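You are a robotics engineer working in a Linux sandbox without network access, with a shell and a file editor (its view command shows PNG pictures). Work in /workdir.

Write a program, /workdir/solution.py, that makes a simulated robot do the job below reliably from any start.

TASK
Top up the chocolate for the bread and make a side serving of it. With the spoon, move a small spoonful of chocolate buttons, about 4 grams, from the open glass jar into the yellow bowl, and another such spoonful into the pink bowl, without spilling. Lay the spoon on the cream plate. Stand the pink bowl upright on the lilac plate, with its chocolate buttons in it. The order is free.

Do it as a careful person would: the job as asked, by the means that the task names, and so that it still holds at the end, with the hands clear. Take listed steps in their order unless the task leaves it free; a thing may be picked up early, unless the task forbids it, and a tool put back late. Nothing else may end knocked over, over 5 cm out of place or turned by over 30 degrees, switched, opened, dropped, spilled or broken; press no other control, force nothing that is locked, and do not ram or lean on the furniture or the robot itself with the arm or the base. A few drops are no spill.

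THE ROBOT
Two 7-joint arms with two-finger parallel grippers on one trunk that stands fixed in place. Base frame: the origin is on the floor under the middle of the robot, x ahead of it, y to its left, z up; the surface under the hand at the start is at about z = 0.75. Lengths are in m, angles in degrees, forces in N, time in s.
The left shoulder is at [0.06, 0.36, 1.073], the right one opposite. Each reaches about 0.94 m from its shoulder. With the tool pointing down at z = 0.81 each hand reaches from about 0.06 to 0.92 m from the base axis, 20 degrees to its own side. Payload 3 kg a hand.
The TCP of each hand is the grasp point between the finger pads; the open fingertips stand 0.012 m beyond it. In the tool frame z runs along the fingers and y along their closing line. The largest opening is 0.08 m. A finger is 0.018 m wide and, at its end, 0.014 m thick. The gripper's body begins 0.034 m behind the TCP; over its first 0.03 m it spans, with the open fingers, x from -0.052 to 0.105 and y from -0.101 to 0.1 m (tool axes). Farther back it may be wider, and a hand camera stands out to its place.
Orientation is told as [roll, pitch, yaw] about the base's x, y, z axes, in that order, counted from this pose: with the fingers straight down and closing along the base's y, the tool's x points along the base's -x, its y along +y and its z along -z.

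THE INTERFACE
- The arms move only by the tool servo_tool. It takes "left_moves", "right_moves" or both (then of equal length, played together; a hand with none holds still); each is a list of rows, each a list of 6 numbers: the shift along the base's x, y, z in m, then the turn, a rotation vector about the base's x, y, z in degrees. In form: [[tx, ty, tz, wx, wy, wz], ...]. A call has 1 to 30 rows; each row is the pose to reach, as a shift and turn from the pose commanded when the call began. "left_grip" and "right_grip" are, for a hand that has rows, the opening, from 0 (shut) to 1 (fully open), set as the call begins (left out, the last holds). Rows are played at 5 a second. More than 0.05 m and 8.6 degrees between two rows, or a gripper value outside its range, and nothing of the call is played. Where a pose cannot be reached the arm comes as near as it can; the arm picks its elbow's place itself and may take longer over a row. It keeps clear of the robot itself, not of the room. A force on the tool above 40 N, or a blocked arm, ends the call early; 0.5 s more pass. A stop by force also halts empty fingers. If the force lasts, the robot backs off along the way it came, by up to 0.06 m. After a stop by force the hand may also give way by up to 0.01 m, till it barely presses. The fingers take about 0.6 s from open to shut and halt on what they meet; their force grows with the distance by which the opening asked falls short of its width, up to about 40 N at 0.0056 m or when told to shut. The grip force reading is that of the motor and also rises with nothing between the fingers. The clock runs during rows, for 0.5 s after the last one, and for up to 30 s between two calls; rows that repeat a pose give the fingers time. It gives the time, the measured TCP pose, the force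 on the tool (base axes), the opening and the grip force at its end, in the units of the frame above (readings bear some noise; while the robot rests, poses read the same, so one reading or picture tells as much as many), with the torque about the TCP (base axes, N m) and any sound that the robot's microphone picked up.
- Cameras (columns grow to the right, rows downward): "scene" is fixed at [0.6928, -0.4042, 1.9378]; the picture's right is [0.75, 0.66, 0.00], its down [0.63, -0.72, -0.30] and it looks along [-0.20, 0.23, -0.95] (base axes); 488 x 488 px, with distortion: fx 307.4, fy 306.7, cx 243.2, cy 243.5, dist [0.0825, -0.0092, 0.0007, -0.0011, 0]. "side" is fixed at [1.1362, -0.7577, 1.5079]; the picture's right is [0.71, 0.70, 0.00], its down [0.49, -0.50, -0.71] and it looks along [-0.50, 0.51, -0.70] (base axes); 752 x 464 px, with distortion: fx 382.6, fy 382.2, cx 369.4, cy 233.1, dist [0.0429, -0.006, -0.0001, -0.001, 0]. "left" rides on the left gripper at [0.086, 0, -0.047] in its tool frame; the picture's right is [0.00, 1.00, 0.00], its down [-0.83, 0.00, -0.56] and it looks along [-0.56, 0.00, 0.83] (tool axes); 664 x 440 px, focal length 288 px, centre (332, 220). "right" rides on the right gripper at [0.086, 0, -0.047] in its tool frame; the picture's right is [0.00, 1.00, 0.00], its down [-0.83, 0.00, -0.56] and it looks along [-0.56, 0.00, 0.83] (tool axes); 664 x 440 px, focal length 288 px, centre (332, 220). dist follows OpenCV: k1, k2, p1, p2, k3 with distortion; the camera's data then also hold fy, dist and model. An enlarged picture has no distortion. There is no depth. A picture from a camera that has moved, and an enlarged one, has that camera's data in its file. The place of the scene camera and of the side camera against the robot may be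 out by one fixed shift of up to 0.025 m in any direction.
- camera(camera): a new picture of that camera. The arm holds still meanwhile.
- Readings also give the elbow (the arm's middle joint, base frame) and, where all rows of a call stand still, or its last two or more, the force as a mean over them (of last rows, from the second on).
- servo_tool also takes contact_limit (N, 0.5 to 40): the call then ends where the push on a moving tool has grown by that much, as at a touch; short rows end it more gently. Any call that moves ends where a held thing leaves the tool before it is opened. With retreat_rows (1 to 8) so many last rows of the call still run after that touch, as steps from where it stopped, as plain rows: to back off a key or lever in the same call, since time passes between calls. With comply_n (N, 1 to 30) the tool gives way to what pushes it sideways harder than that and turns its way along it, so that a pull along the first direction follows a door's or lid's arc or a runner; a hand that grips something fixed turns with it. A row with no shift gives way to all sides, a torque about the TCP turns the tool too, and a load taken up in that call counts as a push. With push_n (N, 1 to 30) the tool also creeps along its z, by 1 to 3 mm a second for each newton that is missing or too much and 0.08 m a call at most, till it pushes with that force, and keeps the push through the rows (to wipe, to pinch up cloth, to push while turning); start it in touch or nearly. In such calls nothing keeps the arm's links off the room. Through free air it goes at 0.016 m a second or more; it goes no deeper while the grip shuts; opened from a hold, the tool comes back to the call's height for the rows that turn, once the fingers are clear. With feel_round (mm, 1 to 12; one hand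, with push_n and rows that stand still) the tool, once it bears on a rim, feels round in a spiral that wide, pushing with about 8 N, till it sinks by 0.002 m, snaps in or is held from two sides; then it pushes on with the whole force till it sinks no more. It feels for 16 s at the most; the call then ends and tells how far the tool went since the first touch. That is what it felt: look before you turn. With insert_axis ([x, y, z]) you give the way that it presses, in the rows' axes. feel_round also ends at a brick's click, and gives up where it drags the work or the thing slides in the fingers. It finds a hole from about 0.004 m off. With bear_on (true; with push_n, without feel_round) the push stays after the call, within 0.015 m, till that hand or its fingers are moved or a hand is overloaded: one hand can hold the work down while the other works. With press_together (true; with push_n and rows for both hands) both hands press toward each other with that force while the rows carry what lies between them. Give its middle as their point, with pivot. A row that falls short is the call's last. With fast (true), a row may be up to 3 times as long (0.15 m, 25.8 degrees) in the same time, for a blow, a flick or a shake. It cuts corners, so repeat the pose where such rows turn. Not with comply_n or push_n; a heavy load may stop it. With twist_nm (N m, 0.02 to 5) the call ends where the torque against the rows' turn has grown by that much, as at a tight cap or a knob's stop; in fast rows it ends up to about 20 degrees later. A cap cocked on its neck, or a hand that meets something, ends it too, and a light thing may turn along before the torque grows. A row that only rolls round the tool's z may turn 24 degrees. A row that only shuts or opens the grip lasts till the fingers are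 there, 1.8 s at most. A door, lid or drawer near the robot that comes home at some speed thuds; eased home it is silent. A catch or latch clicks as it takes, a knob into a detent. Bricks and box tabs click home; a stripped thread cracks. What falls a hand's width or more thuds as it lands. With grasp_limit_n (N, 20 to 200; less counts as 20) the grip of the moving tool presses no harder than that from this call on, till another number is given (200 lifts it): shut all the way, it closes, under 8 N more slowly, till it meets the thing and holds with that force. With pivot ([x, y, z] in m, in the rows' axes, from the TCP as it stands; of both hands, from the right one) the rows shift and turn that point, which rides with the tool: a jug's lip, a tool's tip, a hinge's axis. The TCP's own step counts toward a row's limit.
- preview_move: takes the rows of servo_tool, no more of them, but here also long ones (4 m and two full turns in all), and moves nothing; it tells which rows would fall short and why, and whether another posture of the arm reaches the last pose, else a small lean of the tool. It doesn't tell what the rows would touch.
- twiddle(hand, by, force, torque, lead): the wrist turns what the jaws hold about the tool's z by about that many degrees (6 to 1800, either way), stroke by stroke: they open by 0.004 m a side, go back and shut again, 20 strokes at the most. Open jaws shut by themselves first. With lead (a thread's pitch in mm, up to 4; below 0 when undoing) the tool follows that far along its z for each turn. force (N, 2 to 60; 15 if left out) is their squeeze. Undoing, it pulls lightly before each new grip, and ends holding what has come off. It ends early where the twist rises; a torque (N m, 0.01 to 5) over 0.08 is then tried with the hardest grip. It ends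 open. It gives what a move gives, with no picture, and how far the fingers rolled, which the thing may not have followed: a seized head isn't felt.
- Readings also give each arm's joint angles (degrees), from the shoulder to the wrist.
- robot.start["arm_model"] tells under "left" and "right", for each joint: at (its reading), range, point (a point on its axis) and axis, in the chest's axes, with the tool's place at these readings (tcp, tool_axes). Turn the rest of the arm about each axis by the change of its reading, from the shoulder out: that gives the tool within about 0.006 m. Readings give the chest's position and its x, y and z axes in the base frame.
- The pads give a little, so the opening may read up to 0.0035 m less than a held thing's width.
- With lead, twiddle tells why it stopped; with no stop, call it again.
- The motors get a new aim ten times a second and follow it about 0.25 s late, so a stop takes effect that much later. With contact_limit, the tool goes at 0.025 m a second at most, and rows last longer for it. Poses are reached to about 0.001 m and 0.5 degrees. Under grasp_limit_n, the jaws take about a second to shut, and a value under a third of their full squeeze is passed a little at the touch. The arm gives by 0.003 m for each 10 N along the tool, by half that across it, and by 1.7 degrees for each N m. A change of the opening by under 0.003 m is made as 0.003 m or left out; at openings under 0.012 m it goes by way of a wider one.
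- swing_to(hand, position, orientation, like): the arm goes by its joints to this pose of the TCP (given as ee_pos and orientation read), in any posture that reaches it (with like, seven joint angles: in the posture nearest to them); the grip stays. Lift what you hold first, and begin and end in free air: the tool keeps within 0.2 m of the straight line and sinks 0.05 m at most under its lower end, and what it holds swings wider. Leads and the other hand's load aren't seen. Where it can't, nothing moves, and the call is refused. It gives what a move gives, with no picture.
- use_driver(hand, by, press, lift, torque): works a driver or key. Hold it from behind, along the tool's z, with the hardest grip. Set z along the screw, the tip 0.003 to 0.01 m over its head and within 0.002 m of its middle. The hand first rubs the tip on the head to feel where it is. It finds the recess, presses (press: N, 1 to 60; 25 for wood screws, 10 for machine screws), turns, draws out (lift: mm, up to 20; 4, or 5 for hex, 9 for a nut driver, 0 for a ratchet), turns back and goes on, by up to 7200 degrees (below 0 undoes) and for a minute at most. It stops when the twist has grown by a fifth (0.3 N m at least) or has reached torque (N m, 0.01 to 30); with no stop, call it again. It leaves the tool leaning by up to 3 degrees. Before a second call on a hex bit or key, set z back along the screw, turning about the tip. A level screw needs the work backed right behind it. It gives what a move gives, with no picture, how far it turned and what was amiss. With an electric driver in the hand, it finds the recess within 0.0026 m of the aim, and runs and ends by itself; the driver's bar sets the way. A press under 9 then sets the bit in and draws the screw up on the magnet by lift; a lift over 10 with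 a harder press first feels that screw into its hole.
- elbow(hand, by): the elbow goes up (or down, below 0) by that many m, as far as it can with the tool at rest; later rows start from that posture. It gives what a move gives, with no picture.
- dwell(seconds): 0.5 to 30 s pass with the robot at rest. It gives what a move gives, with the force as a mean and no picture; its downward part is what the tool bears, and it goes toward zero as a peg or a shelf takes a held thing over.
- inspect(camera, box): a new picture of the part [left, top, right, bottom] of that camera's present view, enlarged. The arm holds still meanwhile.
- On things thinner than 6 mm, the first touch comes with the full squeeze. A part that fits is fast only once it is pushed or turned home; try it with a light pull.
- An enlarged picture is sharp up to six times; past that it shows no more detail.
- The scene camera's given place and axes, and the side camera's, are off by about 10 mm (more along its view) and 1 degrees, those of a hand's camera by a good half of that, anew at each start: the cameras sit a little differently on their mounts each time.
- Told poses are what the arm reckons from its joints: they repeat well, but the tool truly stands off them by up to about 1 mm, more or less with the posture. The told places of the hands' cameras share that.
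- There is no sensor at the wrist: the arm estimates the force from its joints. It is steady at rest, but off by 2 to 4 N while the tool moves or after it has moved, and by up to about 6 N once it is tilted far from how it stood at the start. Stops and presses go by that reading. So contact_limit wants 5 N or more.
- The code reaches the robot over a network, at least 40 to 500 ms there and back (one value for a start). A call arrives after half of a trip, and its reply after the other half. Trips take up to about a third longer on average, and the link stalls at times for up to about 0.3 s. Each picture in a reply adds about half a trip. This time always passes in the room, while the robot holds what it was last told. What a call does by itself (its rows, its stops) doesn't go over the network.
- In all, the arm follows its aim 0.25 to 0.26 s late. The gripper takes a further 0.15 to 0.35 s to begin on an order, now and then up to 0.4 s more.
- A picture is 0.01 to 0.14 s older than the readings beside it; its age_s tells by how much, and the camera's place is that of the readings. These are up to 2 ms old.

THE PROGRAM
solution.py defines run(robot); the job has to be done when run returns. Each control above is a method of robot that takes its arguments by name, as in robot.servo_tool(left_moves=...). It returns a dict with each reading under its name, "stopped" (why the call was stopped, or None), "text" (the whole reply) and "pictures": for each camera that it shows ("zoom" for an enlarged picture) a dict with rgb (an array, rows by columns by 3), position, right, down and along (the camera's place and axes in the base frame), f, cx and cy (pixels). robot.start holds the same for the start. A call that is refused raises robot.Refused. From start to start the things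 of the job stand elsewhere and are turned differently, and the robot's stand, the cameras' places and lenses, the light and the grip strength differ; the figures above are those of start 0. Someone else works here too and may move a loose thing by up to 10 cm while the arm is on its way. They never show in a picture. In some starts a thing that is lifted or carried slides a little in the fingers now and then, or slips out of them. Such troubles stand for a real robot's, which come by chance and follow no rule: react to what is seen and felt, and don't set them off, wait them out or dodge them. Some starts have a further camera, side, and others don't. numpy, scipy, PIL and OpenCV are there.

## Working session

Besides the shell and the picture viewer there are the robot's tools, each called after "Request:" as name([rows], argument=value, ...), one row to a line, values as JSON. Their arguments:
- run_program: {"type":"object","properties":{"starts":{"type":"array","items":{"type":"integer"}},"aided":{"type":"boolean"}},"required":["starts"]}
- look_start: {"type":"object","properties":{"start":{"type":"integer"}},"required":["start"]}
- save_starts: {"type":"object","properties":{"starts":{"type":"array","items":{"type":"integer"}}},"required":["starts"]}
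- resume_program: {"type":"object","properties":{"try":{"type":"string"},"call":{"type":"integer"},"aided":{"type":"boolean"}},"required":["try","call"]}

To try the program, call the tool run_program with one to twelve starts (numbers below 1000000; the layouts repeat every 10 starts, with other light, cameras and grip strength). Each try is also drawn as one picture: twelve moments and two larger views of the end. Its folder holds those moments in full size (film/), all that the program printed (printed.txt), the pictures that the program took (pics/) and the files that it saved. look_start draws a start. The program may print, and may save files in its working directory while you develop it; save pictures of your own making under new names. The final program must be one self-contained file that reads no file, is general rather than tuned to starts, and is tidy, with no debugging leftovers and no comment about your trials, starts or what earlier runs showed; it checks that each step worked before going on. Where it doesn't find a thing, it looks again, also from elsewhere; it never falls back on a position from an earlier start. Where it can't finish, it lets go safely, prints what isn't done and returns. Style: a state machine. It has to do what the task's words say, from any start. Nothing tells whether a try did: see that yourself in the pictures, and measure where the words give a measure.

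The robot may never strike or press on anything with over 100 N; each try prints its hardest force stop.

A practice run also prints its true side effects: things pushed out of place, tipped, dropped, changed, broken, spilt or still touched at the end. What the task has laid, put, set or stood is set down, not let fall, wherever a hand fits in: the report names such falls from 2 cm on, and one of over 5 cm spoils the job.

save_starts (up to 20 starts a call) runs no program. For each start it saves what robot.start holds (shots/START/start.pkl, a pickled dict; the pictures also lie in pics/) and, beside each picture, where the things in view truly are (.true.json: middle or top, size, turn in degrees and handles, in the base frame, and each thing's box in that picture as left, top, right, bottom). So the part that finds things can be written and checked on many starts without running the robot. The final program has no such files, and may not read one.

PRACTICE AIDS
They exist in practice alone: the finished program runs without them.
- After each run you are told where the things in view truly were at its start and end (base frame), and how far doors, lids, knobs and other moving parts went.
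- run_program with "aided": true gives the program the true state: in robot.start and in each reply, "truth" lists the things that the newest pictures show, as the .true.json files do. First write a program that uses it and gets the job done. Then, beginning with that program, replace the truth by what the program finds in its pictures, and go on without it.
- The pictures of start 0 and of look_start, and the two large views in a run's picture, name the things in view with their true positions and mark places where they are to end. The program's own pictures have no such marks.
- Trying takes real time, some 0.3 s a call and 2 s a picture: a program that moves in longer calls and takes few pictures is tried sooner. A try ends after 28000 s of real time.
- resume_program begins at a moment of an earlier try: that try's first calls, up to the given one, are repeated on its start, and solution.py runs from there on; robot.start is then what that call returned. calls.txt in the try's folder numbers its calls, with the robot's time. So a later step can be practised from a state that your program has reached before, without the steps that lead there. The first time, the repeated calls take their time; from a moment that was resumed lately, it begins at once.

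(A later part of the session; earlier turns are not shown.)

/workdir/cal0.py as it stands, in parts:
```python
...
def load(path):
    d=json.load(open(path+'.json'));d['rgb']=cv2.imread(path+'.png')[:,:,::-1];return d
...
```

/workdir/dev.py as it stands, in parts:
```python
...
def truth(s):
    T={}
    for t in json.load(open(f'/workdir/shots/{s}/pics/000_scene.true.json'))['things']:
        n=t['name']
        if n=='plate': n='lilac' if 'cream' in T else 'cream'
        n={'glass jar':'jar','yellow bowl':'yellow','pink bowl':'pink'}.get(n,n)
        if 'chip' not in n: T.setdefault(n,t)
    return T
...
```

View /workdir/v/a.png

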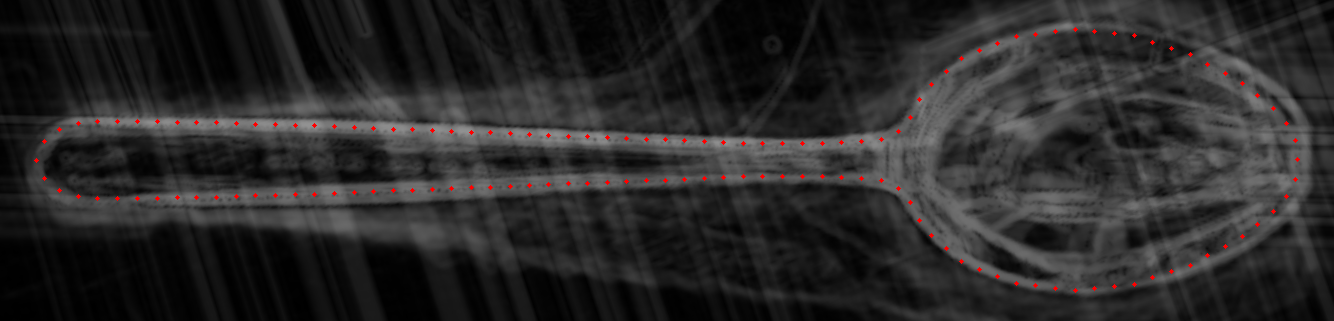

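```bash
cd /workdir && ls && wc -l src/* exp/* && cat src/a_head.py src/b_kin.py src/c_view.py
```

```text
__pycache__
build.sh
cal0.py
dev.py
ex.sh
exp
last.sh
lib0.py
mont.py
mount0L.npy
mounts.pkl
pics
runs
shots
show.py
solution.py
src
start0
t1.py
t2.py
v
   69 src/a_head.py
   76 src/b_kin.py
   89 src/c_view.py
   68 src/d_arm.py
  124 src/e_round.py
  114 src/f_spoon.py
   64 exp/_.py
   38 exp/common.py
   27 exp/e1.py
   32 exp/e2.py
   26 exp/e3.py
  727 total
from collections import namedtuple

import cv2
import numpy as np
from scipy import ndimage
from scipy.optimize import least_squares
from scipy.spatial.transform import Rotation

UP = np.array([0.0, 0.0, 1.0])
NOMINAL_TABLE = 0.75
TOOL_DOWN = np.diag([-1.0, 1.0, -1.0])
CAMERA_AT = np.array([0.086, 0.0, -0.047])
CAMERA_AXES = np.array([[0.0, -0.829, -0.559], [1.0, 0.0, 0.0], [0.0, -0.559, 0.829]])


def turn(axis, degrees):
    """The matrix of a turn about an axis, given as 'x', 'y', 'z' or as a unit vector."""
    axis = np.eye(3)["xyz".index(axis)] if isinstance(axis, str) else axis
    return cv2.Rodrigues(np.asarray(axis, float) * np.radians(degrees))[0]


def turn_between(first, second):
    """The rotation vector, in degrees and base axes, that takes one set of axes to another."""
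    return Rotation.from_matrix(second @ first.T).as_rotvec(degrees=True)


def flat(heading):
    return np.array([np.cos(np.radians(heading)), np.sin(np.radians(heading)), 0.0])


def bearing(vector):
    return float(np.degrees(np.arctan2(vector[1], vector[0])))


def wrap(degrees):
    return (degrees + 180.0) % 360.0 - 180.0


def pose(position, axes=None):
    frame = np.eye(4)
    frame[:3, 3] = position
    if axes is not None:
        frame[:3, :3] = axes
    return frame


def place(frame, points):
    return np.asarray(points, float) @ frame[:3, :3].T + frame[:3, 3]


def shifted(frame, by):
    return pose(frame[:3, 3] + by, frame[:3, :3])


def between(first, second, step=0.03, angle=6.0):
    """Evenly spaced poses that lead from the first pose (left out) to the second."""
    shift = second[:3, 3] - first[:3, 3]
    spin = np.radians(turn_between(first[:3, :3], second[:3, :3]))
    count = max(1, int(np.ceil(max(np.linalg.norm(shift) / step, np.degrees(np.linalg.norm(spin)) / angle))))
    return [pose(first[:3, 3] + shift * k / count, cv2.Rodrigues(spin * k / count)[0] @ first[:3, :3])
            for k in range(1, count + 1)]


def camera_pose(target, distance, heading, dip, roll=0.0):
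    """The tool pose whose camera looks at the target along a heading, dip degrees below level."""
    along = turn("z", heading) @ turn("y", dip)[:, 0]
    right = turn(along, roll) @ flat(heading + 90)
    axes = Rotation.from_matrix(np.c_[right, np.cross(along, right), along] @ CAMERA_AXES.T).as_matrix()
    return pose(np.asarray(target) - along * distance - axes @ CAMERA_AT, axes)


class Chain:
    """The kinematics of one arm, for choosing postures and checking ways beforehand."""

    def __init__(self, model, chest):
        self.zero = np.array(model["at"], float)
        self.low, self.high = np.array(model["range"], float).T
        self.points = np.array(model["point"], float) + chest
        self.axes = np.array(model["axis"], float)
        self.axes /= np.linalg.norm(self.axes, axis=1)[:, None]
        self.tool = pose(np.array(model["tcp"]) + chest,
                         Rotation.from_matrix(np.array(model["tool_axes"]).T).as_matrix())
        self.shoulder = self.points[0]
        self.easy = (self.low + self.high) / 2
        self.easy[1] = 15.0

    def forward(self, joints):
        """The tool's pose, and each joint's point and axis."""
        spin, shift = np.eye(3), np.zeros(3)
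        points, axes = np.empty((7, 3)), np.empty((7, 3))
        for k, angle in enumerate(np.radians(joints - self.zero)):
            points[k], axes[k] = spin @ self.points[k] + shift, spin @ self.axes[k]
            spin = spin @ cv2.Rodrigues(self.axes[k] * angle)[0]
            shift = points[k] - spin @ self.points[k]
        return pose(shift, spin) @ self.tool, points, axes

    def solve(self, goal, joints, relax=0.0, rounds=40):
        """Joint angles near the given ones that reach the goal, or None; relax eases the posture."""
        joints = np.array(joints, float)
        for k in range(rounds):
            tool, points, axes = self.forward(joints)
            error = np.r_[goal[:3, 3] - tool[:3, 3], 0.3 * cv2.Rodrigues(goal[:3, :3] @ tool[:3, :3].T)[0].ravel()]
            easing = relax if k < rounds - 10 else 0.0
            if np.linalg.norm(error) < 3e-4 and not easing:
                return joints
            jacobian = np.r_[np.cross(axes, tool[:3, 3] - points).T, 0.3 * axes.T]
            inverse = jacobian.T @ np.linalg.inv(jacobian @ jacobian.T + 1e-4 * np.eye(6))
            step = inverse @ error
            if easing:
                off = (joints - self.easy) / (self.high - self.low) * 2
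                pull = -(0.3 * off * [1, 0, 3, 0, 1, 1, 1] + off ** 7)
                step += easing * (pull - inverse @ (jacobian @ pull))
            step = np.degrees(step)
            joints = np.clip(joints + step * min(1.0, 20.0 / max(np.abs(step).max(), 1e-9)), self.low, self.high)
        return None

    def room(self, joints):
        """Degrees left to the nearest joint limit, or to the stretched elbow."""
        return float(min((joints - self.low).min(), (self.high - joints).min(), joints[3] - 32.0))

    def posture(self, goal):
        """The easiest elbow-up posture at the goal, or None."""
        azimuth = bearing(goal[:3, 3] - self.shoulder)
        yaw = bearing(goal[:3, 1]) - 90 - azimuth
        sense = np.sign(self.axes[0, 2]), np.sign(self.forward(self.easy)[2][6] @ -self.forward(self.easy)[0][:3, 2])
        best = None
        for wrist in (wrap(sense[1] * yaw - self.easy[6]) + self.easy[6], self.easy[6] - 100, self.easy[6] + 100):
            seed = np.clip([sense[0] * azimuth, 15, 0, 115, 0, 70, wrist], self.low + 5, self.high - 5)
            joints = self.solve(goal, seed, relax=0.5)
            if joints is not None and self.forward(joints)[1][3, 2] > self.shoulder[2] + 0.08:
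                if best is None or self.room(joints) > self.room(best) + 3:
                    best = joints
                if self.room(best) > 25:
                    break
        return best

    def follow(self, joints, way):
        """The last posture and the least room on a way that is followed from the given posture."""
        least = self.room(joints)
        for goal in way:
            joints = self.solve(goal, joints, rounds=12)
            if joints is None:
                return None, -1.0
            least = min(least, self.room(joints))
        return joints, least


class View:
    """A picture and its camera; mount is the camera's shift and turn against its told place."""

    def __init__(self, picture, mount=None, white=None):
        self.rgb = np.ascontiguousarray(picture["rgb"]).astype(np.uint8)
        self.told_at = np.array(picture["position"], float)
        self.told_axes = Rotation.from_matrix(np.c_[picture["right"], picture["down"], picture["along"]]).as_matrix()
        self.focal = np.array([picture["f"], picture.get("fy", picture["f"])], float)
        self.middle = np.array([picture["cx"], picture["cy"]], float)
        if np.any(picture.get("dist", 0.0)):
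            lens = np.array([[self.focal[0], 0, self.middle[0]], [0, self.focal[1], self.middle[1]], [0, 0, 1]])
            self.rgb = cv2.undistort(self.rgb, lens, np.array(picture["dist"], float))
        self.size = np.array(self.rgb.shape[1::-1])
        self.mount(np.zeros(6) if mount is None else mount)
        self.clear = np.ones(self.rgb.shape[:2], np.uint8)
        self.white = self.table_colour(white)

    def mount(self, offset):
        self.at = self.told_at + self.told_axes @ offset[:3]
        self.axes = self.told_axes @ cv2.Rodrigues(np.array(offset[3:], float))[0]

    def project(self, points):
        local = (np.asarray(points, float) - self.at) @ self.axes
        return local[..., :2] / np.maximum(local[..., 2:], 1e-3) * self.focal + self.middle

    def rays(self, pixels):
        plane = (np.asarray(pixels, float) - self.middle) / self.focal
        return np.concatenate([plane, np.ones(plane.shape[:-1] + (1,))], -1) @ self.axes.T

    def at_height(self, pixels, z):
        rays = self.rays(pixels)
        return self.at + rays * (z - self.at[2]) / rays[..., 2:]

    def shows(self, pixels, border=2):
        return np.all((pixels >= border) & (pixels <= self.size - 1 - border), axis=-1)

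    def sample(self, image, points):
        """The image's values where the points (a 2-d array of them) are seen, and which are in it."""
        pixels = self.project(points).astype(np.float32)
        values = cv2.remap(image, pixels[..., 0], pixels[..., 1], cv2.INTER_LINEAR, borderMode=cv2.BORDER_REPLICATE)
        clear = cv2.remap(self.clear, pixels[..., 0], pixels[..., 1], cv2.INTER_NEAREST)
        return values, self.shows(pixels) & (clear > 0)

    def metres_per_pixel(self, point):
        return float((np.asarray(point) - self.at) @ self.axes[:, 2] / self.focal[0])

    def hide(self, corners):
        """Leave out the part of the picture that a convex body covers."""
        corners = np.asarray(corners)
        corners = corners[(corners - self.at) @ self.axes[:, 2] > 0.01]
        if len(corners) > 2:
            outline = cv2.convexHull(np.clip(self.project(corners), -2e4, 2e4).astype(np.int32))
            cv2.fillConvexPoly(self.clear, outline, 0)

    def table_colour(self, hint):
        """The bare table's colour in this picture; hint is its colour in another of this camera."""
        if hint is None:
            x, y = np.meshgrid(np.arange(0.36, 0.95, 0.01), np.arange(-0.48, 0.6, 0.01))
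            colours, seen = self.sample(self.rgb, np.dstack([x, y, np.full_like(x, NOMINAL_TABLE)]))
            hint = np.median(colours[seen] if seen.sum() > 200 else self.rgb.reshape(-1, 3), axis=0)
        colours = self.rgb[::4, ::4].reshape(-1, 3) + 6.0
        hue = np.log(colours[:, ::2] / colours[:, 1:2]) - np.log((hint[::2] + 6.0) / (hint[1] + 6.0))
        alike = (np.abs(hue).max(axis=1) < 0.05) & (colours[:, 1] > 0.55 * hint[1])
        return np.median(colours[alike], axis=0) - 6.0 if alike.mean() > 0.05 else hint

    def tints(self, blur=1.0):
        """Brightness, redness and blueness against the table, as logarithms."""
        logs = np.log((cv2.GaussianBlur(self.rgb.astype(np.float32), (0, 0), blur) + 6) / np.float32(self.white + 6))
        return logs[..., 1], logs[..., 0] - logs[..., 1], logs[..., 2] - logs[..., 1]

    def relative(self):
        return self.rgb / np.float32(self.white)


def level_grid(low, high, cell, z):
    """Points of a level grid, x along the rows and y along the columns."""
    x, y = np.meshgrid(np.arange(low[0], high[0], cell), np.arange(low[1], high[1], cell), indexing="ij")
    return np.dstack([x, y, np.full_like(x, z)])


def box_corners(low, high):
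    return np.array([[x, y, z] for x in (low[0], high[0]) for y in (low[1], high[1]) for z in (low[2], high[2])])


def disc(radius):
    span = np.arange(-int(radius), int(radius) + 1)
    return (np.hypot(span[:, None], span) <= radius).astype(np.uint8)
```

```bash
cd /workdir && cat src/d_arm.py src/e_round.py src/f_spoon.py
```

```text
class Arm:
    """One arm: its readings, its moves and its camera."""

    def __init__(self, rig, side):
        self.rig, self.robot, self.side = rig, rig.robot, side
        self.chain = Chain(self.robot.start["arm_model"][side], np.array(self.robot.start["chest position"]))
        self.mount = np.zeros(6)

    @property
    def pose(self):
        reading = self.rig.reading
        axes = Rotation.from_euler("xyz", reading[self.side + "_orientation"], degrees=True).as_matrix()
        return pose(reading[self.side + "_ee_pos"], axes @ TOOL_DOWN)

    @property
    def joints(self):
        return np.array(self.rig.reading[self.side + "_joint angles"], float)

    @property
    def gap(self):
        return float(self.rig.reading[self.side + "_finger_gap"])

    def rows(self, way):
        now = self.pose
        return [np.r_[goal[:3, 3] - now[:3, 3], turn_between(now[:3, :3], goal[:3, :3])].tolist() for goal in way]

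    def play(self, way, opening=None, **options):
        """Go through the poses, a row each; tells why it was stopped, or None."""
        if opening is not None:
            options[self.side + "_grip"] = float(np.clip(opening / 0.08, 0, 1))
        calls = int(np.ceil(len(way) / 30))
        for part in np.array_split(np.arange(len(way)), calls):
            options[self.side + "_moves"] = self.rows([way[k] for k in part])
            stopped = self.rig.note(self.robot.servo_tool(**options))["stopped"]
            if stopped:
                return stopped
        return None

    def move(self, goal, step=0.04, angle=7.0, **options):
        return self.play(between(self.pose, goal, step, angle), **options)

    def grip(self, opening, **options):
        self.play([self.pose] * 4, opening, **options)

    def swing(self, goal, joints):
        angles = Rotation.from_matrix(goal[:3, :3] @ TOOL_DOWN).as_euler("xyz", degrees=True)
        return self.rig.note(self.robot.swing_to(hand=self.side, position=goal[:3, 3].tolist(),
                                                 orientation=angles.tolist(), like=joints.tolist()))["stopped"]

    def look(self, box=None):
        """A picture from the hand's camera, or an enlarged one of the box."""
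        if box is None:
            return View(self.robot.camera(camera=self.side)["pictures"][self.side], self.mount)
        return View(self.robot.inspect(camera=self.side, box=[int(v) for v in box])["pictures"]["zoom"], self.mount)


class Rig:
    """The robot and its newest readings."""

    def __init__(self, robot):
        self.robot, self.reading = robot, dict(robot.start)
        self.left, self.right = Arm(self, "left"), Arm(self, "right")

    def note(self, reply):
        self.reading.update(reply)
        return reply


# A round thing: the radius and height of its rim, the radius and height of its coloured part, the
# slope of the view up to which the rim is its outline, and the mix of colours that sets it off.
Kind = namedtuple("Kind", "radius height patch patch_height slope mix")
KINDS = {
    "jar": Kind(0.0460, 0.1090, 0.034, 0.025, 9.0, (0.33, 0.33, 0.33)),
    "yellow bowl": Kind(0.0603, 0.0480, 0.056, 0.040, 0.35, (1.0, 0.0, -1.0)),
    "pink bowl": Kind(0.0603, 0.0480, 0.056, 0.040, 0.35, (1.0, -1.0, 0.0)),
    "cream plate": Kind(0.0744, 0.0175, 0.070, 0.015, 1.0, (0.0, 1.2, -1.0)),
    "lilac plate": Kind(0.0744, 0.0175, 0.070, 0.015, 1.0, (0.0, -1.0, 1.0)),
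}
JAR_WALL = 0.003
WORK_LOW, WORK_HIGH = np.array([0.14, -0.70]), np.array([1.14, 0.74])
Rim = namedtuple("Rim", "centre radius support pixels view")


def colour_mask(view, name):
    bright, red, blue = view.tints()
    if name == "yellow bowl":
        return (red > 0.24) & (blue < -0.75)
    if name == "cream plate":
        return (blue < -0.07) & (blue > -0.27) & (red > -0.02) & (red < 0.14) & (bright > -0.22)
    if name == "lilac plate":
        return (blue > 0.12) & (red > 0.0) & (red < 0.22) & (bright > -0.7)
    pink = (red > 0.28) & (blue > -0.16) & (bright > -1.1)
    if name == "pink bowl":
        return pink
    return (red > 0.05) & (blue > -0.38) & (blue < 0.03) & (bright < -0.75) & ~pink


def spot_round(view, name, table, low=WORK_LOW, high=WORK_HIGH):
    """The likeliest rough place of a round thing by its colour, and a score up to 1."""
    kind, cell = KINDS[name], 0.004
    points = level_grid(np.asarray(low)[:2] - 0.1, np.asarray(high)[:2] + 0.1, cell, table + kind.patch_height)
    share, seen = view.sample(colour_mask(view, name).astype(np.float32), points)
    seen = seen.astype(np.float32)
    inner = disc(kind.patch / cell).astype(np.float32)
    outer = disc(kind.radius / cell + 7).astype(np.float32)
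    outer -= np.pad(disc(kind.radius / cell + 2), 5)

    def mean(values, kernel):
        return cv2.filter2D(values, -1, kernel / kernel.sum(), borderType=cv2.BORDER_CONSTANT)

    score = mean(share * seen, inner) / (0.25 + 0.75 * mean(seen, inner)) - mean(share * seen, outer)
    best = np.unravel_index(np.argmax(score), score.shape)
    return np.r_[points[best][:2], table], float(score[best])


def fit_circle(points, centre, radius):
    def misfit(guess):
        return np.r_[np.linalg.norm(points - guess[:2], axis=1) - guess[2], 0.3 * (guess[2] - radius)]

    fit = least_squares(misfit, np.r_[centre, radius], loss="cauchy", f_scale=4e-4, x_scale=1e-3)
    return fit.x[:2], fit.x[2], np.abs(fit.fun[:-1])


def trace_rim(view, name, near, reach=0.012, spread=0.0):
    """The rim of a round thing that stands within reach of near; spread is the doubt about its size."""
    kind = KINDS[name]
    z = near[2] + kind.height
    fine = max(0.0005, 0.8 * view.metres_per_pixel(np.r_[near[:2], z]))
    cell, half = 0.0004, kind.radius + reach + spread + 0.008
    points = level_grid(near[:2] - half, near[:2] + half, cell, z)
    image = view.relative() @ np.float32(kind.mix)
    image = cv2.GaussianBlur(image, (0, 0), max(0.5, 0.5 * cell / view.metres_per_pixel(points[0, 0])))
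    patch, seen = view.sample(image, points)
    seen = ndimage.minimum_filter(seen, 7)
    slopes = np.dstack([ndimage.gaussian_filter(patch, fine / cell, order=order) for order in ((1, 0), (0, 1))])
    slopes *= seen[..., None] * fine / cell
    slopes_soft = slopes / (np.linalg.norm(slopes, axis=2, keepdims=True) + (0.004 if name == "jar" else 0.01))
    angles = np.linspace(0, 2 * np.pi, 120, endpoint=False)
    outward = np.c_[np.cos(angles), np.sin(angles)]
    to_camera = view.at - np.r_[near[:2], z]
    outward = outward[(outward @ to_camera[:2] - kind.radius) / to_camera[2] < kind.slope]

    def edge(field, centres, radii, order):
        """How much of a rim's edge there is at the radii from the centres, in each direction."""
        def fall(offset):
            at = centres[..., None, :] + outward * (radii[..., None, None] + offset)
            at = np.moveaxis((at - points[0, 0, :2]) / cell, -1, 0)
            return -sum(ndimage.map_coordinates(field[..., k], at, order=order) * outward[:, k] for k in (0, 1))
        if name == "jar":
            return np.sqrt(np.abs(fall(-JAR_WALL / 2) * fall(JAR_WALL / 2)))
        return fall(0.0)

    steps = np.arange(-reach, reach + 1e-6, 0.0008 if name == "jar" else 0.001)
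    centres = near[:2] + np.dstack(np.meshgrid(steps, steps, indexing="ij")).reshape(-1, 2)
    radii = kind.radius + np.linspace(-spread, spread, 1 + 2 * int(np.ceil(spread / 0.0009)))
    scores = np.array([edge(slopes_soft, centres, np.array(radius), 0).mean(axis=1) for radius in radii])
    which, where = np.unravel_index(np.argmax(scores), scores.shape)
    centre, radius = centres[where], radii[which]
    for window in (0.0022, 0.0014):
        offsets = np.linspace(-window, window, 29)
        profile = edge(slopes, centre, radius + offsets, 1)
        peak = profile.argmax(axis=0)
        strong = (peak > 0) & (peak < len(offsets) - 1) & (profile.max(axis=0) > (0.002 if name == "jar" else 0.006))
        if strong.sum() < 15:
            return Rim(np.r_[centre, near[2]], radius, 0.0, None, view)
        found = centre + outward[strong] * (radius + offsets[peak[strong]])[:, None]
        centre, radius, misfit = fit_circle(found, centre, radius)
    good = misfit < max(0.0005 if name == "jar" else 0.0009, 0.6 * fine)
    pixels = view.project(np.c_[found[good], np.full(good.sum(), z)])
    return Rim(np.r_[centre, near[2]], radius, good.sum() / len(angles), pixels, view)


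def fit_mount(rims, name, centre):
    """The camera's offset and the thing's place that fit rims seen from several poses, and the misfit."""
    kind = KINDS[name]

    def misfits(guess):
        parts = []
        for rim in rims:
            rim.view.mount(guess[:6])
            points = rim.view.at_height(rim.pixels, guess[8] + kind.height)
            parts.append((np.linalg.norm(points[:, :2] - guess[6:8], axis=1) - kind.radius) / np.sqrt(len(points)))
        return parts

    def cost(guess):
        doubts = np.r_[guess[:3] / 0.006, guess[3:6] / 0.012, (guess[8] - NOMINAL_TABLE) / 0.002]
        return np.concatenate([part / 0.0004 for part in misfits(guess)] + [doubts])

    guess = least_squares(cost, np.r_[np.zeros(6), centre], x_scale=1e-3).x
    return guess[:6], guess[6:], max(np.linalg.norm(part) for part in misfits(guess))


# The spoon as it lies on a table, x from its middle towards the tip: x, half width and height of its
# edge, and the height of its underside, in mm.
SPOON_SHAPE = np.array([
    [-94.5, 0.0, 2.0, 1.0], [-93.0, 3.3, 1.9, 0.9], [-90.0, 5.2, 1.7, 0.6], [-85.0, 5.8, 1.4, 0.3],
    [-75.0, 5.7, 1.5, 0.3], [-65.0, 5.5, 2.3, 1.2], [-55.0, 5.2, 3.4, 2.3], [-45.0, 4.8, 5.0, 3.9],
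    [-25.0, 4.0, 8.6, 7.5], [-5.0, 3.2, 12.6, 11.5], [15.0, 2.4, 16.3, 15.2], [25.0, 2.5, 17.0, 15.9],
    [32.0, 3.0, 16.2, 15.0], [35.5, 4.5, 15.3, 13.0], [38.5, 10.2, 14.6, 9.5], [44.5, 15.4, 13.8, 5.0],
    [52.0, 18.4, 13.0, 1.8], [61.0, 19.6, 12.3, 0.1], [70.0, 18.7, 11.9, 0.2], [78.5, 15.8, 11.7, 2.2],
    [86.0, 11.8, 11.7, 5.2], [92.0, 6.9, 11.9, 8.8], [94.3, 3.4, 12.0, 10.8], [94.6, 0.0, 12.0, 11.2]]) / 1000
SPOON_TIP = np.array([0.0946, 0.0, 0.012])
SPOON_HOLLOW = np.array([0.065, 0.0, 0.008])


def spoon_outline(count=140):
    """Points round the spoon's edge and the directions along it."""
    half = SPOON_SHAPE[:, :3]
    ring = np.r_[half, half[-2::-1] * [1, -1, 1]]
    run = np.r_[0, np.cumsum(np.linalg.norm(np.diff(ring, axis=0), axis=1))]

    def at(lengths):
        return np.column_stack([np.interp(lengths % run[-1], run, ring[:, k]) for k in range(3)])

    lengths = np.linspace(0, run[-1], count, endpoint=False)
    along = at(lengths + 0.0015) - at(lengths - 0.0015)
    return at(lengths), along / np.linalg.norm(along, axis=1)[:, None]


OUTLINE, OUTLINE_ALONG = spoon_outline()
OUTLINE_OUT = np.cross(UP, OUTLINE_ALONG)


def edge_field(image, blur, faint):
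    """The squared directions of an image's edges (xx, xy, yy), each edge counting up to 1."""
    image = cv2.GaussianBlur(image.astype(np.float32), (0, 0), blur)
    across, down = (cv2.Sobel(image, -1, *order, ksize=3) * blur / 8 for order in ((1, 0), (0, 1)))
    return np.dstack([across * across, across * down, down * down]) / (across ** 2 + down ** 2 + faint ** 2)[..., None]


def spot_spoon(view, table, low=WORK_LOW, high=WORK_HIGH):
    """The likeliest rough pose of the spoon on the table, and a score."""
    cell = 0.002
    points = level_grid(np.asarray(low)[:2] - 0.1, np.asarray(high)[:2] + 0.1, cell, table + 0.010)
    blur = max(0.5, 0.35 * cell / view.metres_per_pixel(view.at_height(view.middle, table)))
    bright, seen = view.sample(view.tints(blur)[0], points)
    field = edge_field(bright, 0.6, 0.03) * ndimage.minimum_filter(seen, 5)[..., None]
    field = cv2.GaussianBlur(field, (0, 0), 1.0)
    planes = [field[..., 2] - field[..., 0], 2 * field[..., 1], field[..., 0] + field[..., 2]]
    size, best = 56, (-1.0, None)
    for heading in range(0, 360, 5):
        axes = turn("z", heading)
        edge, out = OUTLINE @ axes.T, OUTLINE_OUT @ axes.T
        kernels = np.zeros((3, 2 * size + 1, 2 * size + 1), np.float32)
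        on, off = (tuple(np.round(part[:, :2] / cell).astype(int).T + size) for part in (edge, edge + 0.009 * out))
        np.add.at(kernels[0], on, out[:, 0] ** 2 - out[:, 1] ** 2)
        np.add.at(kernels[1], on, 2 * out[:, 0] * out[:, 1])
        np.add.at(kernels[2], off, -0.7)
        score = sum(cv2.filter2D(plane, -1, kernel) for plane, kernel in zip(planes, kernels)) / len(OUTLINE)
        peak = np.unravel_index(np.argmax(score), score.shape)
        if score[peak] > best[0]:
            best = float(score[peak]), pose(np.r_[points[peak][:2], table], axes)
    return best[1], best[0]


def fit_spoon(views, frame, spread, pivot=np.zeros(3), part=None):
    """The spoon's pose that best lays its outline on the edges in the views, and a score up to 1.

    spread is the doubt about the frame: three shifts in m and three turns in degrees about the pivot,
    all in the spoon's axes. part picks the points of the outline that count.
    """
    part = np.ones(len(OUTLINE), bool) if part is None else part
    spread, random = np.asarray(spread, float), np.random.default_rng(0)
    fields = []
    for view in views:
        scale = view.metres_per_pixel(place(frame, OUTLINE[part].mean(axis=0)))
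        field = edge_field(view.tints(0.5)[0], max(0.6, 0.0002 / scale), 0.025) * view.clear[..., None]
        fields.append((view, scale, field))

    def frames(guesses):
        spins = Rotation.from_rotvec(guesses[:, 3:] * spread[3:], degrees=True).as_matrix()
        shifts = guesses[:, :3] * spread[:3] + pivot - spins @ pivot
        return place(frame, shifts), frame[:3, :3] @ spins

    def scores(guesses, blurred, width):
        shifts, spins = frames(guesses)
        total, counted = 0.0, 0.0
        for view, field in blurred:
            def spots(points):
                return view.project(points[part] @ spins.transpose(0, 2, 1) + shifts[:, None]).astype(np.float32)

            def read(pixels):
                return cv2.remap(field, pixels[..., 0], pixels[..., 1], cv2.INTER_LINEAR)

            on = spots(OUTLINE)
            along = spots(OUTLINE + 0.001 * OUTLINE_ALONG) - on
            along /= np.linalg.norm(along, axis=-1, keepdims=True) + 1e-9
            edge, beside = read(on), read(spots(OUTLINE + (0.0008 + 2 * width) * OUTLINE_OUT))
            fit = ((edge[..., 2] - edge[..., 0]) * (along[..., 0] ** 2 - along[..., 1] ** 2)
                   - 4 * edge[..., 1] * along[..., 0] * along[..., 1])
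            total = total + (fit - 0.4 * (beside[..., 0] + beside[..., 2])).sum(axis=1)
            counted += view.sample(view.clear, place(frame, OUTLINE[part])[None])[1].sum()
        return total / max(counted, 0.5 * part.sum())

    middle, scatter = np.zeros(6), np.eye(6)
    for width, tries, rounds in ((0.002, 1500, 3), (0.0008, 500, 4), (0.0003, 300, 6)):
        blurred = [(view, cv2.GaussianBlur(field, (0, 0), max(0.4, width / scale))) for view, scale, field in fields]
        for _ in range(rounds):
            guesses = middle + random.standard_normal((tries, 6)) @ np.linalg.cholesky(scatter + 1e-5 * np.eye(6)).T
            merit = scores(guesses, blurred, width) - 0.002 * (guesses ** 2).sum(axis=1)
            elite = guesses[np.argsort(merit)[-30:]]
            middle, scatter = elite.mean(axis=0), 1.5 * np.cov(elite.T) + 0.1 * scatter
    shifts, spins = frames(middle[None])
    return pose(shifts[0], spins[0]), float(scores(middle[None], blurred, width)[0])
```

```bash
cd /workdir && cat dev.py exp/common.py build.sh ex.sh last.sh; ls runs; ls -t exp | head
```

```text
import glob,json,pickle,sys
src=''.join(open(f).read() for f in sorted(glob.glob('/workdir/src/[a-y]_*.py')))
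exec(compile(src,'allsrc','exec'))
def loadpic(path):
    d=json.load(open(path+'.json'));d['rgb']=cv2.imread(path+'.png')[:,:,::-1];return d
def start(s): return pickle.load(open(f'/workdir/shots/{s}/start.pkl','rb'))
def truth(s):
    T={}
    for t in json.load(open(f'/workdir/shots/{s}/pics/000_scene.true.json'))['things']:
        n=t['name']
        if n=='plate': n='lilac' if 'cream' in T else 'cream'
        n={'glass jar':'jar','yellow bowl':'yellow','pink bowl':'pink'}.get(n,n)
        if 'chip' not in n: T.setdefault(n,t)
    return T
def save(name,rgb): cv2.imwrite('/workdir/v/'+name+'.png',np.clip(rgb,0,255).astype(np.uint8)[...,::-1] if rgb.ndim==3 else np.clip(rgb,0,255).astype(np.uint8))
def grid(ims,cols):
    H=max(i.shape[0] for i in ims);W=max(i.shape[1] for i in ims)
    ims=[np.pad(i if i.ndim==3 else np.dstack([i]*3),((0,H-i.shape[0]),(0,W-i.shape[1]),(0,0))) for i in ims]
    while len(ims)%cols: ims.append(ims[0]*0)
    return np.vstack([np.hstack(ims[i:i+cols]) for i in range(0,len(ims),cols)])
np.set_printoptions(precision=4,suppress=True,linewidth=160)
NM={'jar':'jar','yellow':'yellow bowl','pink':'pink bowl','cream':'cream plate','lilac':'lilac plate'}
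def handview(p,mount=None,white=None,gap=.08,pad=.006):
    w=View(p,mount,white);R=w.told_axes@CAMERA_AXES.T;T=pose(w.told_at-R@CAMERA_AT,R)
    for s in(1,-1):
        w.hide(place(T,box_corners([-.011-pad,s*(gap/2-pad),-.01],[.011+pad,s*(gap/2+.016+pad),.012+pad])))
        w.hide(place(T,box_corners([-.011-pad,s*(gap/2-pad),-.036],[.011+pad,s*(gap/2+.027+pad),-.005])))
    return w
def draw_spoon(w,F,col=(0,255,0)):
    im=w.rgb.copy()
    for u in w.project(place(F,OUTLINE)): cv2.circle(im,tuple(np.round(u*16).astype(int)),12,col,-1,cv2.LINE_AA,4)
    return im

import pickle
np.set_printoptions(precision=4,suppress=True,linewidth=160)
def things(tr):
    T={}
    for t in tr:
        n=t['name']
        if n=='plate': n='lilac' if 'cream' in T else 'cream'
        n={'glass jar':'jar','yellow bowl':'yellow','pink bowl':'pink'}.get(n,n)
        if 'chip' not in n: T.setdefault(n,t)
    return T
def xswing(A,goal):
    q=A.chain.posture(goal)
    if q is None: print('no posture',goal[:3,3]);return False
    try: A.swing(goal,q)
    except A.robot.Refused as e: print('refused',e);return False
    return True
def xzoom(A,pt,half=(83,55)):
    P=A.pose;C=P[:3,:3]@CAMERA_AXES;l=(np.array(pt)-place(P,CAMERA_AT))@C;u=l[:2]/l[2]*288+[332,220]
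    u=np.clip(u,half,np.array([664,440])-half)
    return A.look([u[0]-half[0],u[1]-half[1],u[0]+half[0],u[1]+half[1]])
TIP=np.array([.095,0,.012])
def spoon_at(tip,heading,pitch,roll=0):
    R=turn('z',heading)@turn('y',pitch)@turn('x',roll)
    return pose(np.array(tip)-R@TIP,R)
HS=np.array([-94.5,-85,-75,-65,-55,-45,-35,-25,-15,-5,5,15,25,35,42,50,65])/1000
HZ=np.array([1,.4,.5,1.3,2.4,4,5.8,7.6,9.5,11.6,13.6,15.3,16,14,7,2.5,0])/1000
def min_pitch(u,h,margin=.004):
    for ph in np.arange(0,90,.25):
        c,s=np.cos(np.radians(ph)),np.sin(np.radians(ph))
        ss=np.linspace(-.0945,.065,80);a=ss-.095;b=np.interp(ss,HS,HZ)-.012
        U=u+a*c+b*s;H=h-a*s+b*c
        d=np.hypot(np.maximum(U+.0438,0),np.maximum(H-.109,0))
        if d.min()>margin: return ph
    return 90
def tell(rig,n):
    t=rig.reading['text'];x=[l for l in t.split('\n') if not l.startswith(('left_','right_','chest','clock','left joints','right joints'))]
    print(n,rig.left.gap,rig.reading['left_ft_force'],rig.left.joints,' | '.join(x)[:300])
#!/bin/bash
# build.sh [experiment file]
cd /workdir; cat src/[a-y]_*.py ${1:-src/z_run.py} > solution.py; python3 -m py_compile solution.py
#!/bin/bash
cd /workdir; cat exp/common.py exp/$1.py > exp/_.py; ./build.sh exp/_.py; date
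#!/bin/bash
# montage of the zoom pictures of the newest run
cd /workdir; D=$(ls -d runs/* | tail -1); python3 mont.py v/a.png ${1:-3} ${2:-500} $(ls $D/pics/*_${3:-zoom}.png)
002_start0
003_start0
004_start7
005_start2
006_start2
007_start10
007_start11
007_start12
007_start13
007_start14
007_start15
007_start16
007_start17
007_start18
007_start19
_.py
e3.py
e2.py
e1.py
common.py
```

```bash
cd /workdir && cat exp/e1.py exp/e2.py exp/e3.py; python3 - <<'E'
from dev import *
for s in range(10):
    T=truth(s)
    print(s,{k:(np.round(v.get('middle',v.get('top')),3).tolist()[:2],round(v.get('turn',0))) for k,v in T.items()})
print(json.load(open('shots/0/pics/000_scene.true.json')))
E
```

```text
def run(robot):
    rig=Rig(robot);L,R=rig.left,rig.right;T=things(robot.start['truth'])
    J=np.array(T['jar']['centre']);J[2]=.75
    sp=np.array(T['spoon']['centre']);yaw=T['spoon']['yaw'];S=pose([sp[0],sp[1],.75],turn('z',yaw))
    G=S@pose([-.035,0,.0128],TOOL_DOWN)
    xswing(L,shifted(G,[0,0,.15]))
    L.move(shifted(G,[0,0,.01]),opening=.035)
    L.move(G,step=.003);print(L.pose[:3,3])
    L.grip(0);L.grip(0);tell(rig,'grip')
    hold=np.linalg.inv(S)@L.pose
    L.move(shifted(L.pose,[0,0,.15]),step=.02)
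    hd=-20;f=flat(hd)
    at=lambda u,h,ph: spoon_at(J+f*u+UP*h,hd,ph)@hold
    L.move(at(.03,.16,0))
    xswing(R,camera_pose(J+[0,0,.085],.3,70,22));print(R.joints)
    def snap(n,pt=None,half=(135,90)):
        tell(rig,n);xzoom(R,J+[0,0,.08] if pt is None else pt,half)
    snap('level',J+[0,0,.15])
    L.move(at(-.005,.13,74));tell(rig,'over');L.move(at(-.005,.045,74));snap('in')
    L.move(at(-.005,.018,74),step=.003);snap('dug')
    way=[at(u,h,min_pitch(u,h)+4) for u,h in zip(np.linspace(-.003,.038,16),np.linspace(.018,.02,16))]
    L.play(way[:8]);snap('half');L.play(way[8:]);snap('wall')
    way=[at(.039,h,max(min_pitch(.039,h,.012),0)) for h in np.linspace(.022,.125,30)]
    L.play(way[:8]);snap('up1');L.play(way[8:16]);snap('up2');L.play(way[16:]);
    L.move(at(.03,.16,0),step=.005,angle=2);snap('out',J+[0,0,.15])
    xswing(R,camera_pose(J+[0,0,.16],.22,90,55));xzoom(R,J+[0,0,.16],(66,44))
    print(rig.reading['clock'])
def run(robot):
    rig=Rig(robot);L,R=rig.left,rig.right;T=things(robot.start['truth'])
    J=np.array(T['jar']['centre']);J[2]=.75
    sp=np.array(T['spoon']['centre']);yaw=T['spoon']['yaw'];S=pose([sp[0],sp[1],.75],turn('z',yaw))
    G=S@pose([-.035,0,.0128],TOOL_DOWN)
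    xswing(L,shifted(G,[0,0,.15]))
    L.move(shifted(G,[0,0,.01]),opening=.035)
    L.move(G,step=.003)
    L.grip(0);L.grip(0)
    hold=np.linalg.inv(S)@L.pose
    L.move(shifted(L.pose,[0,0,.15]),step=.02)
    hd=-40;f=flat(hd)
    at=lambda u,h,ph: spoon_at(J+f*u+UP*h,hd,ph)@hold
    L.move(at(.03,.16,0))
    xswing(R,camera_pose(J+[0,0,.15],.45,100,50));print(R.joints)
    spots=[[.40,.16],[.46,.08],[.55,.08],[.62,.13]]
    for k,(h0,uw) in enumerate([(.018,.039),(.014,.041),(.022,.041),(.018,.034)]):
        L.move(at(-.005,.13,74));L.move(at(-.005,.045,74));L.move(at(-.005,h0,74),step=.004)
        way=[at(u,h,min_pitch(u,h)+4) for u,h in zip(np.linspace(-.003,uw,12),np.linspace(h0,h0+.002,12))]
        way+=[at(uw,h,max(min_pitch(uw,h,.012),0)) for h in np.linspace(h0+.005,.125,18)]
        L.play(way);L.move(at(.03,.135,0),step=.01,angle=4);tell(rig,'out')
        xzoom(R,J+[0,0,.135],(56,37))
        L.move(at(.03,.16,-25),step=.01,angle=4);L.move(at(.03,.15,-8),step=.01,angle=4)
        xzoom(R,J+[0,0,.145],(56,37))
        P=np.array([*spots[k],.75]);o=lambda h,ph:spoon_at(P+UP*h,hd,ph)@hold
        L.move(o(.16,-8),step=.015);L.move(o(.012,20),step=.015) if 0 else L.move(o(.13,-8))
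        L.play(between(o(.13,-8),o(.10,20),.01,4)+between(o(.10,20),o(.008,25),.015)+between(o(.008,25),o(.008,80),angle=5))
        L.move(o(.04,85));L.move(o(.14,60));L.move(at(.0,.15,40))
    L.move(at(-.15,.3,0));xswing(L,pose([.4,.55,1.1],TOOL_DOWN))
    for s in spots:
        xswing(R,camera_pose([*s,.75],.35,70,75));xzoom(R,[*s,.75],(84,56))
    R.look()
def run(robot):
    rig=Rig(robot);L,R=rig.left,rig.right;T=things(robot.start['truth']);out={'truth':T}
    C={k:np.array([*t['centre'][:2],t['foot_top_z'][1]]) for k,t in T.items()}
    def shot(A,name,goal,zoom=None,half=(83,55)):
        if not xswing(A,goal): print(name);return
        out[name]=robot.camera(camera=A.side)['pictures'][A.side]
        if zoom is not None:
            P=A.pose;l=(np.array(zoom)-place(P,CAMERA_AT))@(P[:3,:3]@CAMERA_AXES);u=np.clip(l[:2]/l[2]*288+[332,220],half,np.array([664,440])-half)
            out[name+'_z']=robot.inspect(camera=A.side,box=[int(v) for v in [u[0]-half[0],u[1]-half[1],u[0]+half[0],u[1]+half[1]]])['pictures']['zoom']
    shot(R,'overR',camera_pose([.62,-.28,.75],.52,0,80))
    shot(L,'overL',camera_pose([.55,.24,.75],.52,0,80))
    for A,k in ((L,'jar'),(R,'pink')):
        az=bearing(C[k]-A.chain.shoulder);s=1 if A is R else 1
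        for i,(h,d,dip,off) in enumerate([(0,.2,85,0),(-75,.2,90,.07),(-150,.26,90,-.1),(60,.2,90,-.07)]):
            g=camera_pose(C[k]+flat(az+h+90)*off,d,az+h,dip)
            shot(A,f'{k}{i}',g)
        if A is L:
            g=pose(C['spoon']+[0,0,.2],turn('z',-20)@turn('y',10)@TOOL_DOWN)
            shot(L,'spoon0',camera_pose(C['spoon'],.25,-20,85),C['spoon'],(150,100))
            xswing(L,pose([.4,.6,1.1],TOOL_DOWN))
    az=bearing(C['jar']-R.chain.shoulder)
    shot(R,'jarR',camera_pose(C['jar'],.42,az,62),C['jar']-[0,0,.03])
    shot(R,'yellowR',camera_pose(C['yellow'],.35,40,75),C['yellow'])
    shot(R,'creamR',camera_pose(C['cream'],.28,0,85))
    shot(R,'lilacR',camera_pose(C['lilac'],.3,0,70))
    pickle.dump(out,open('views.pkl','wb'))Traceback (most recent call last):
  File "<stdin>", line 4, in <module>
    return _wrapfunc(a, 'round', decimals=decimals, out=out)
    return _wrapit(obj, method, *args, **kwds)
    result = getattr(arr, method)(*args, **kwds)
TypeError: unsupported operand type(s) for *: 'NoneType' and 'float'
```

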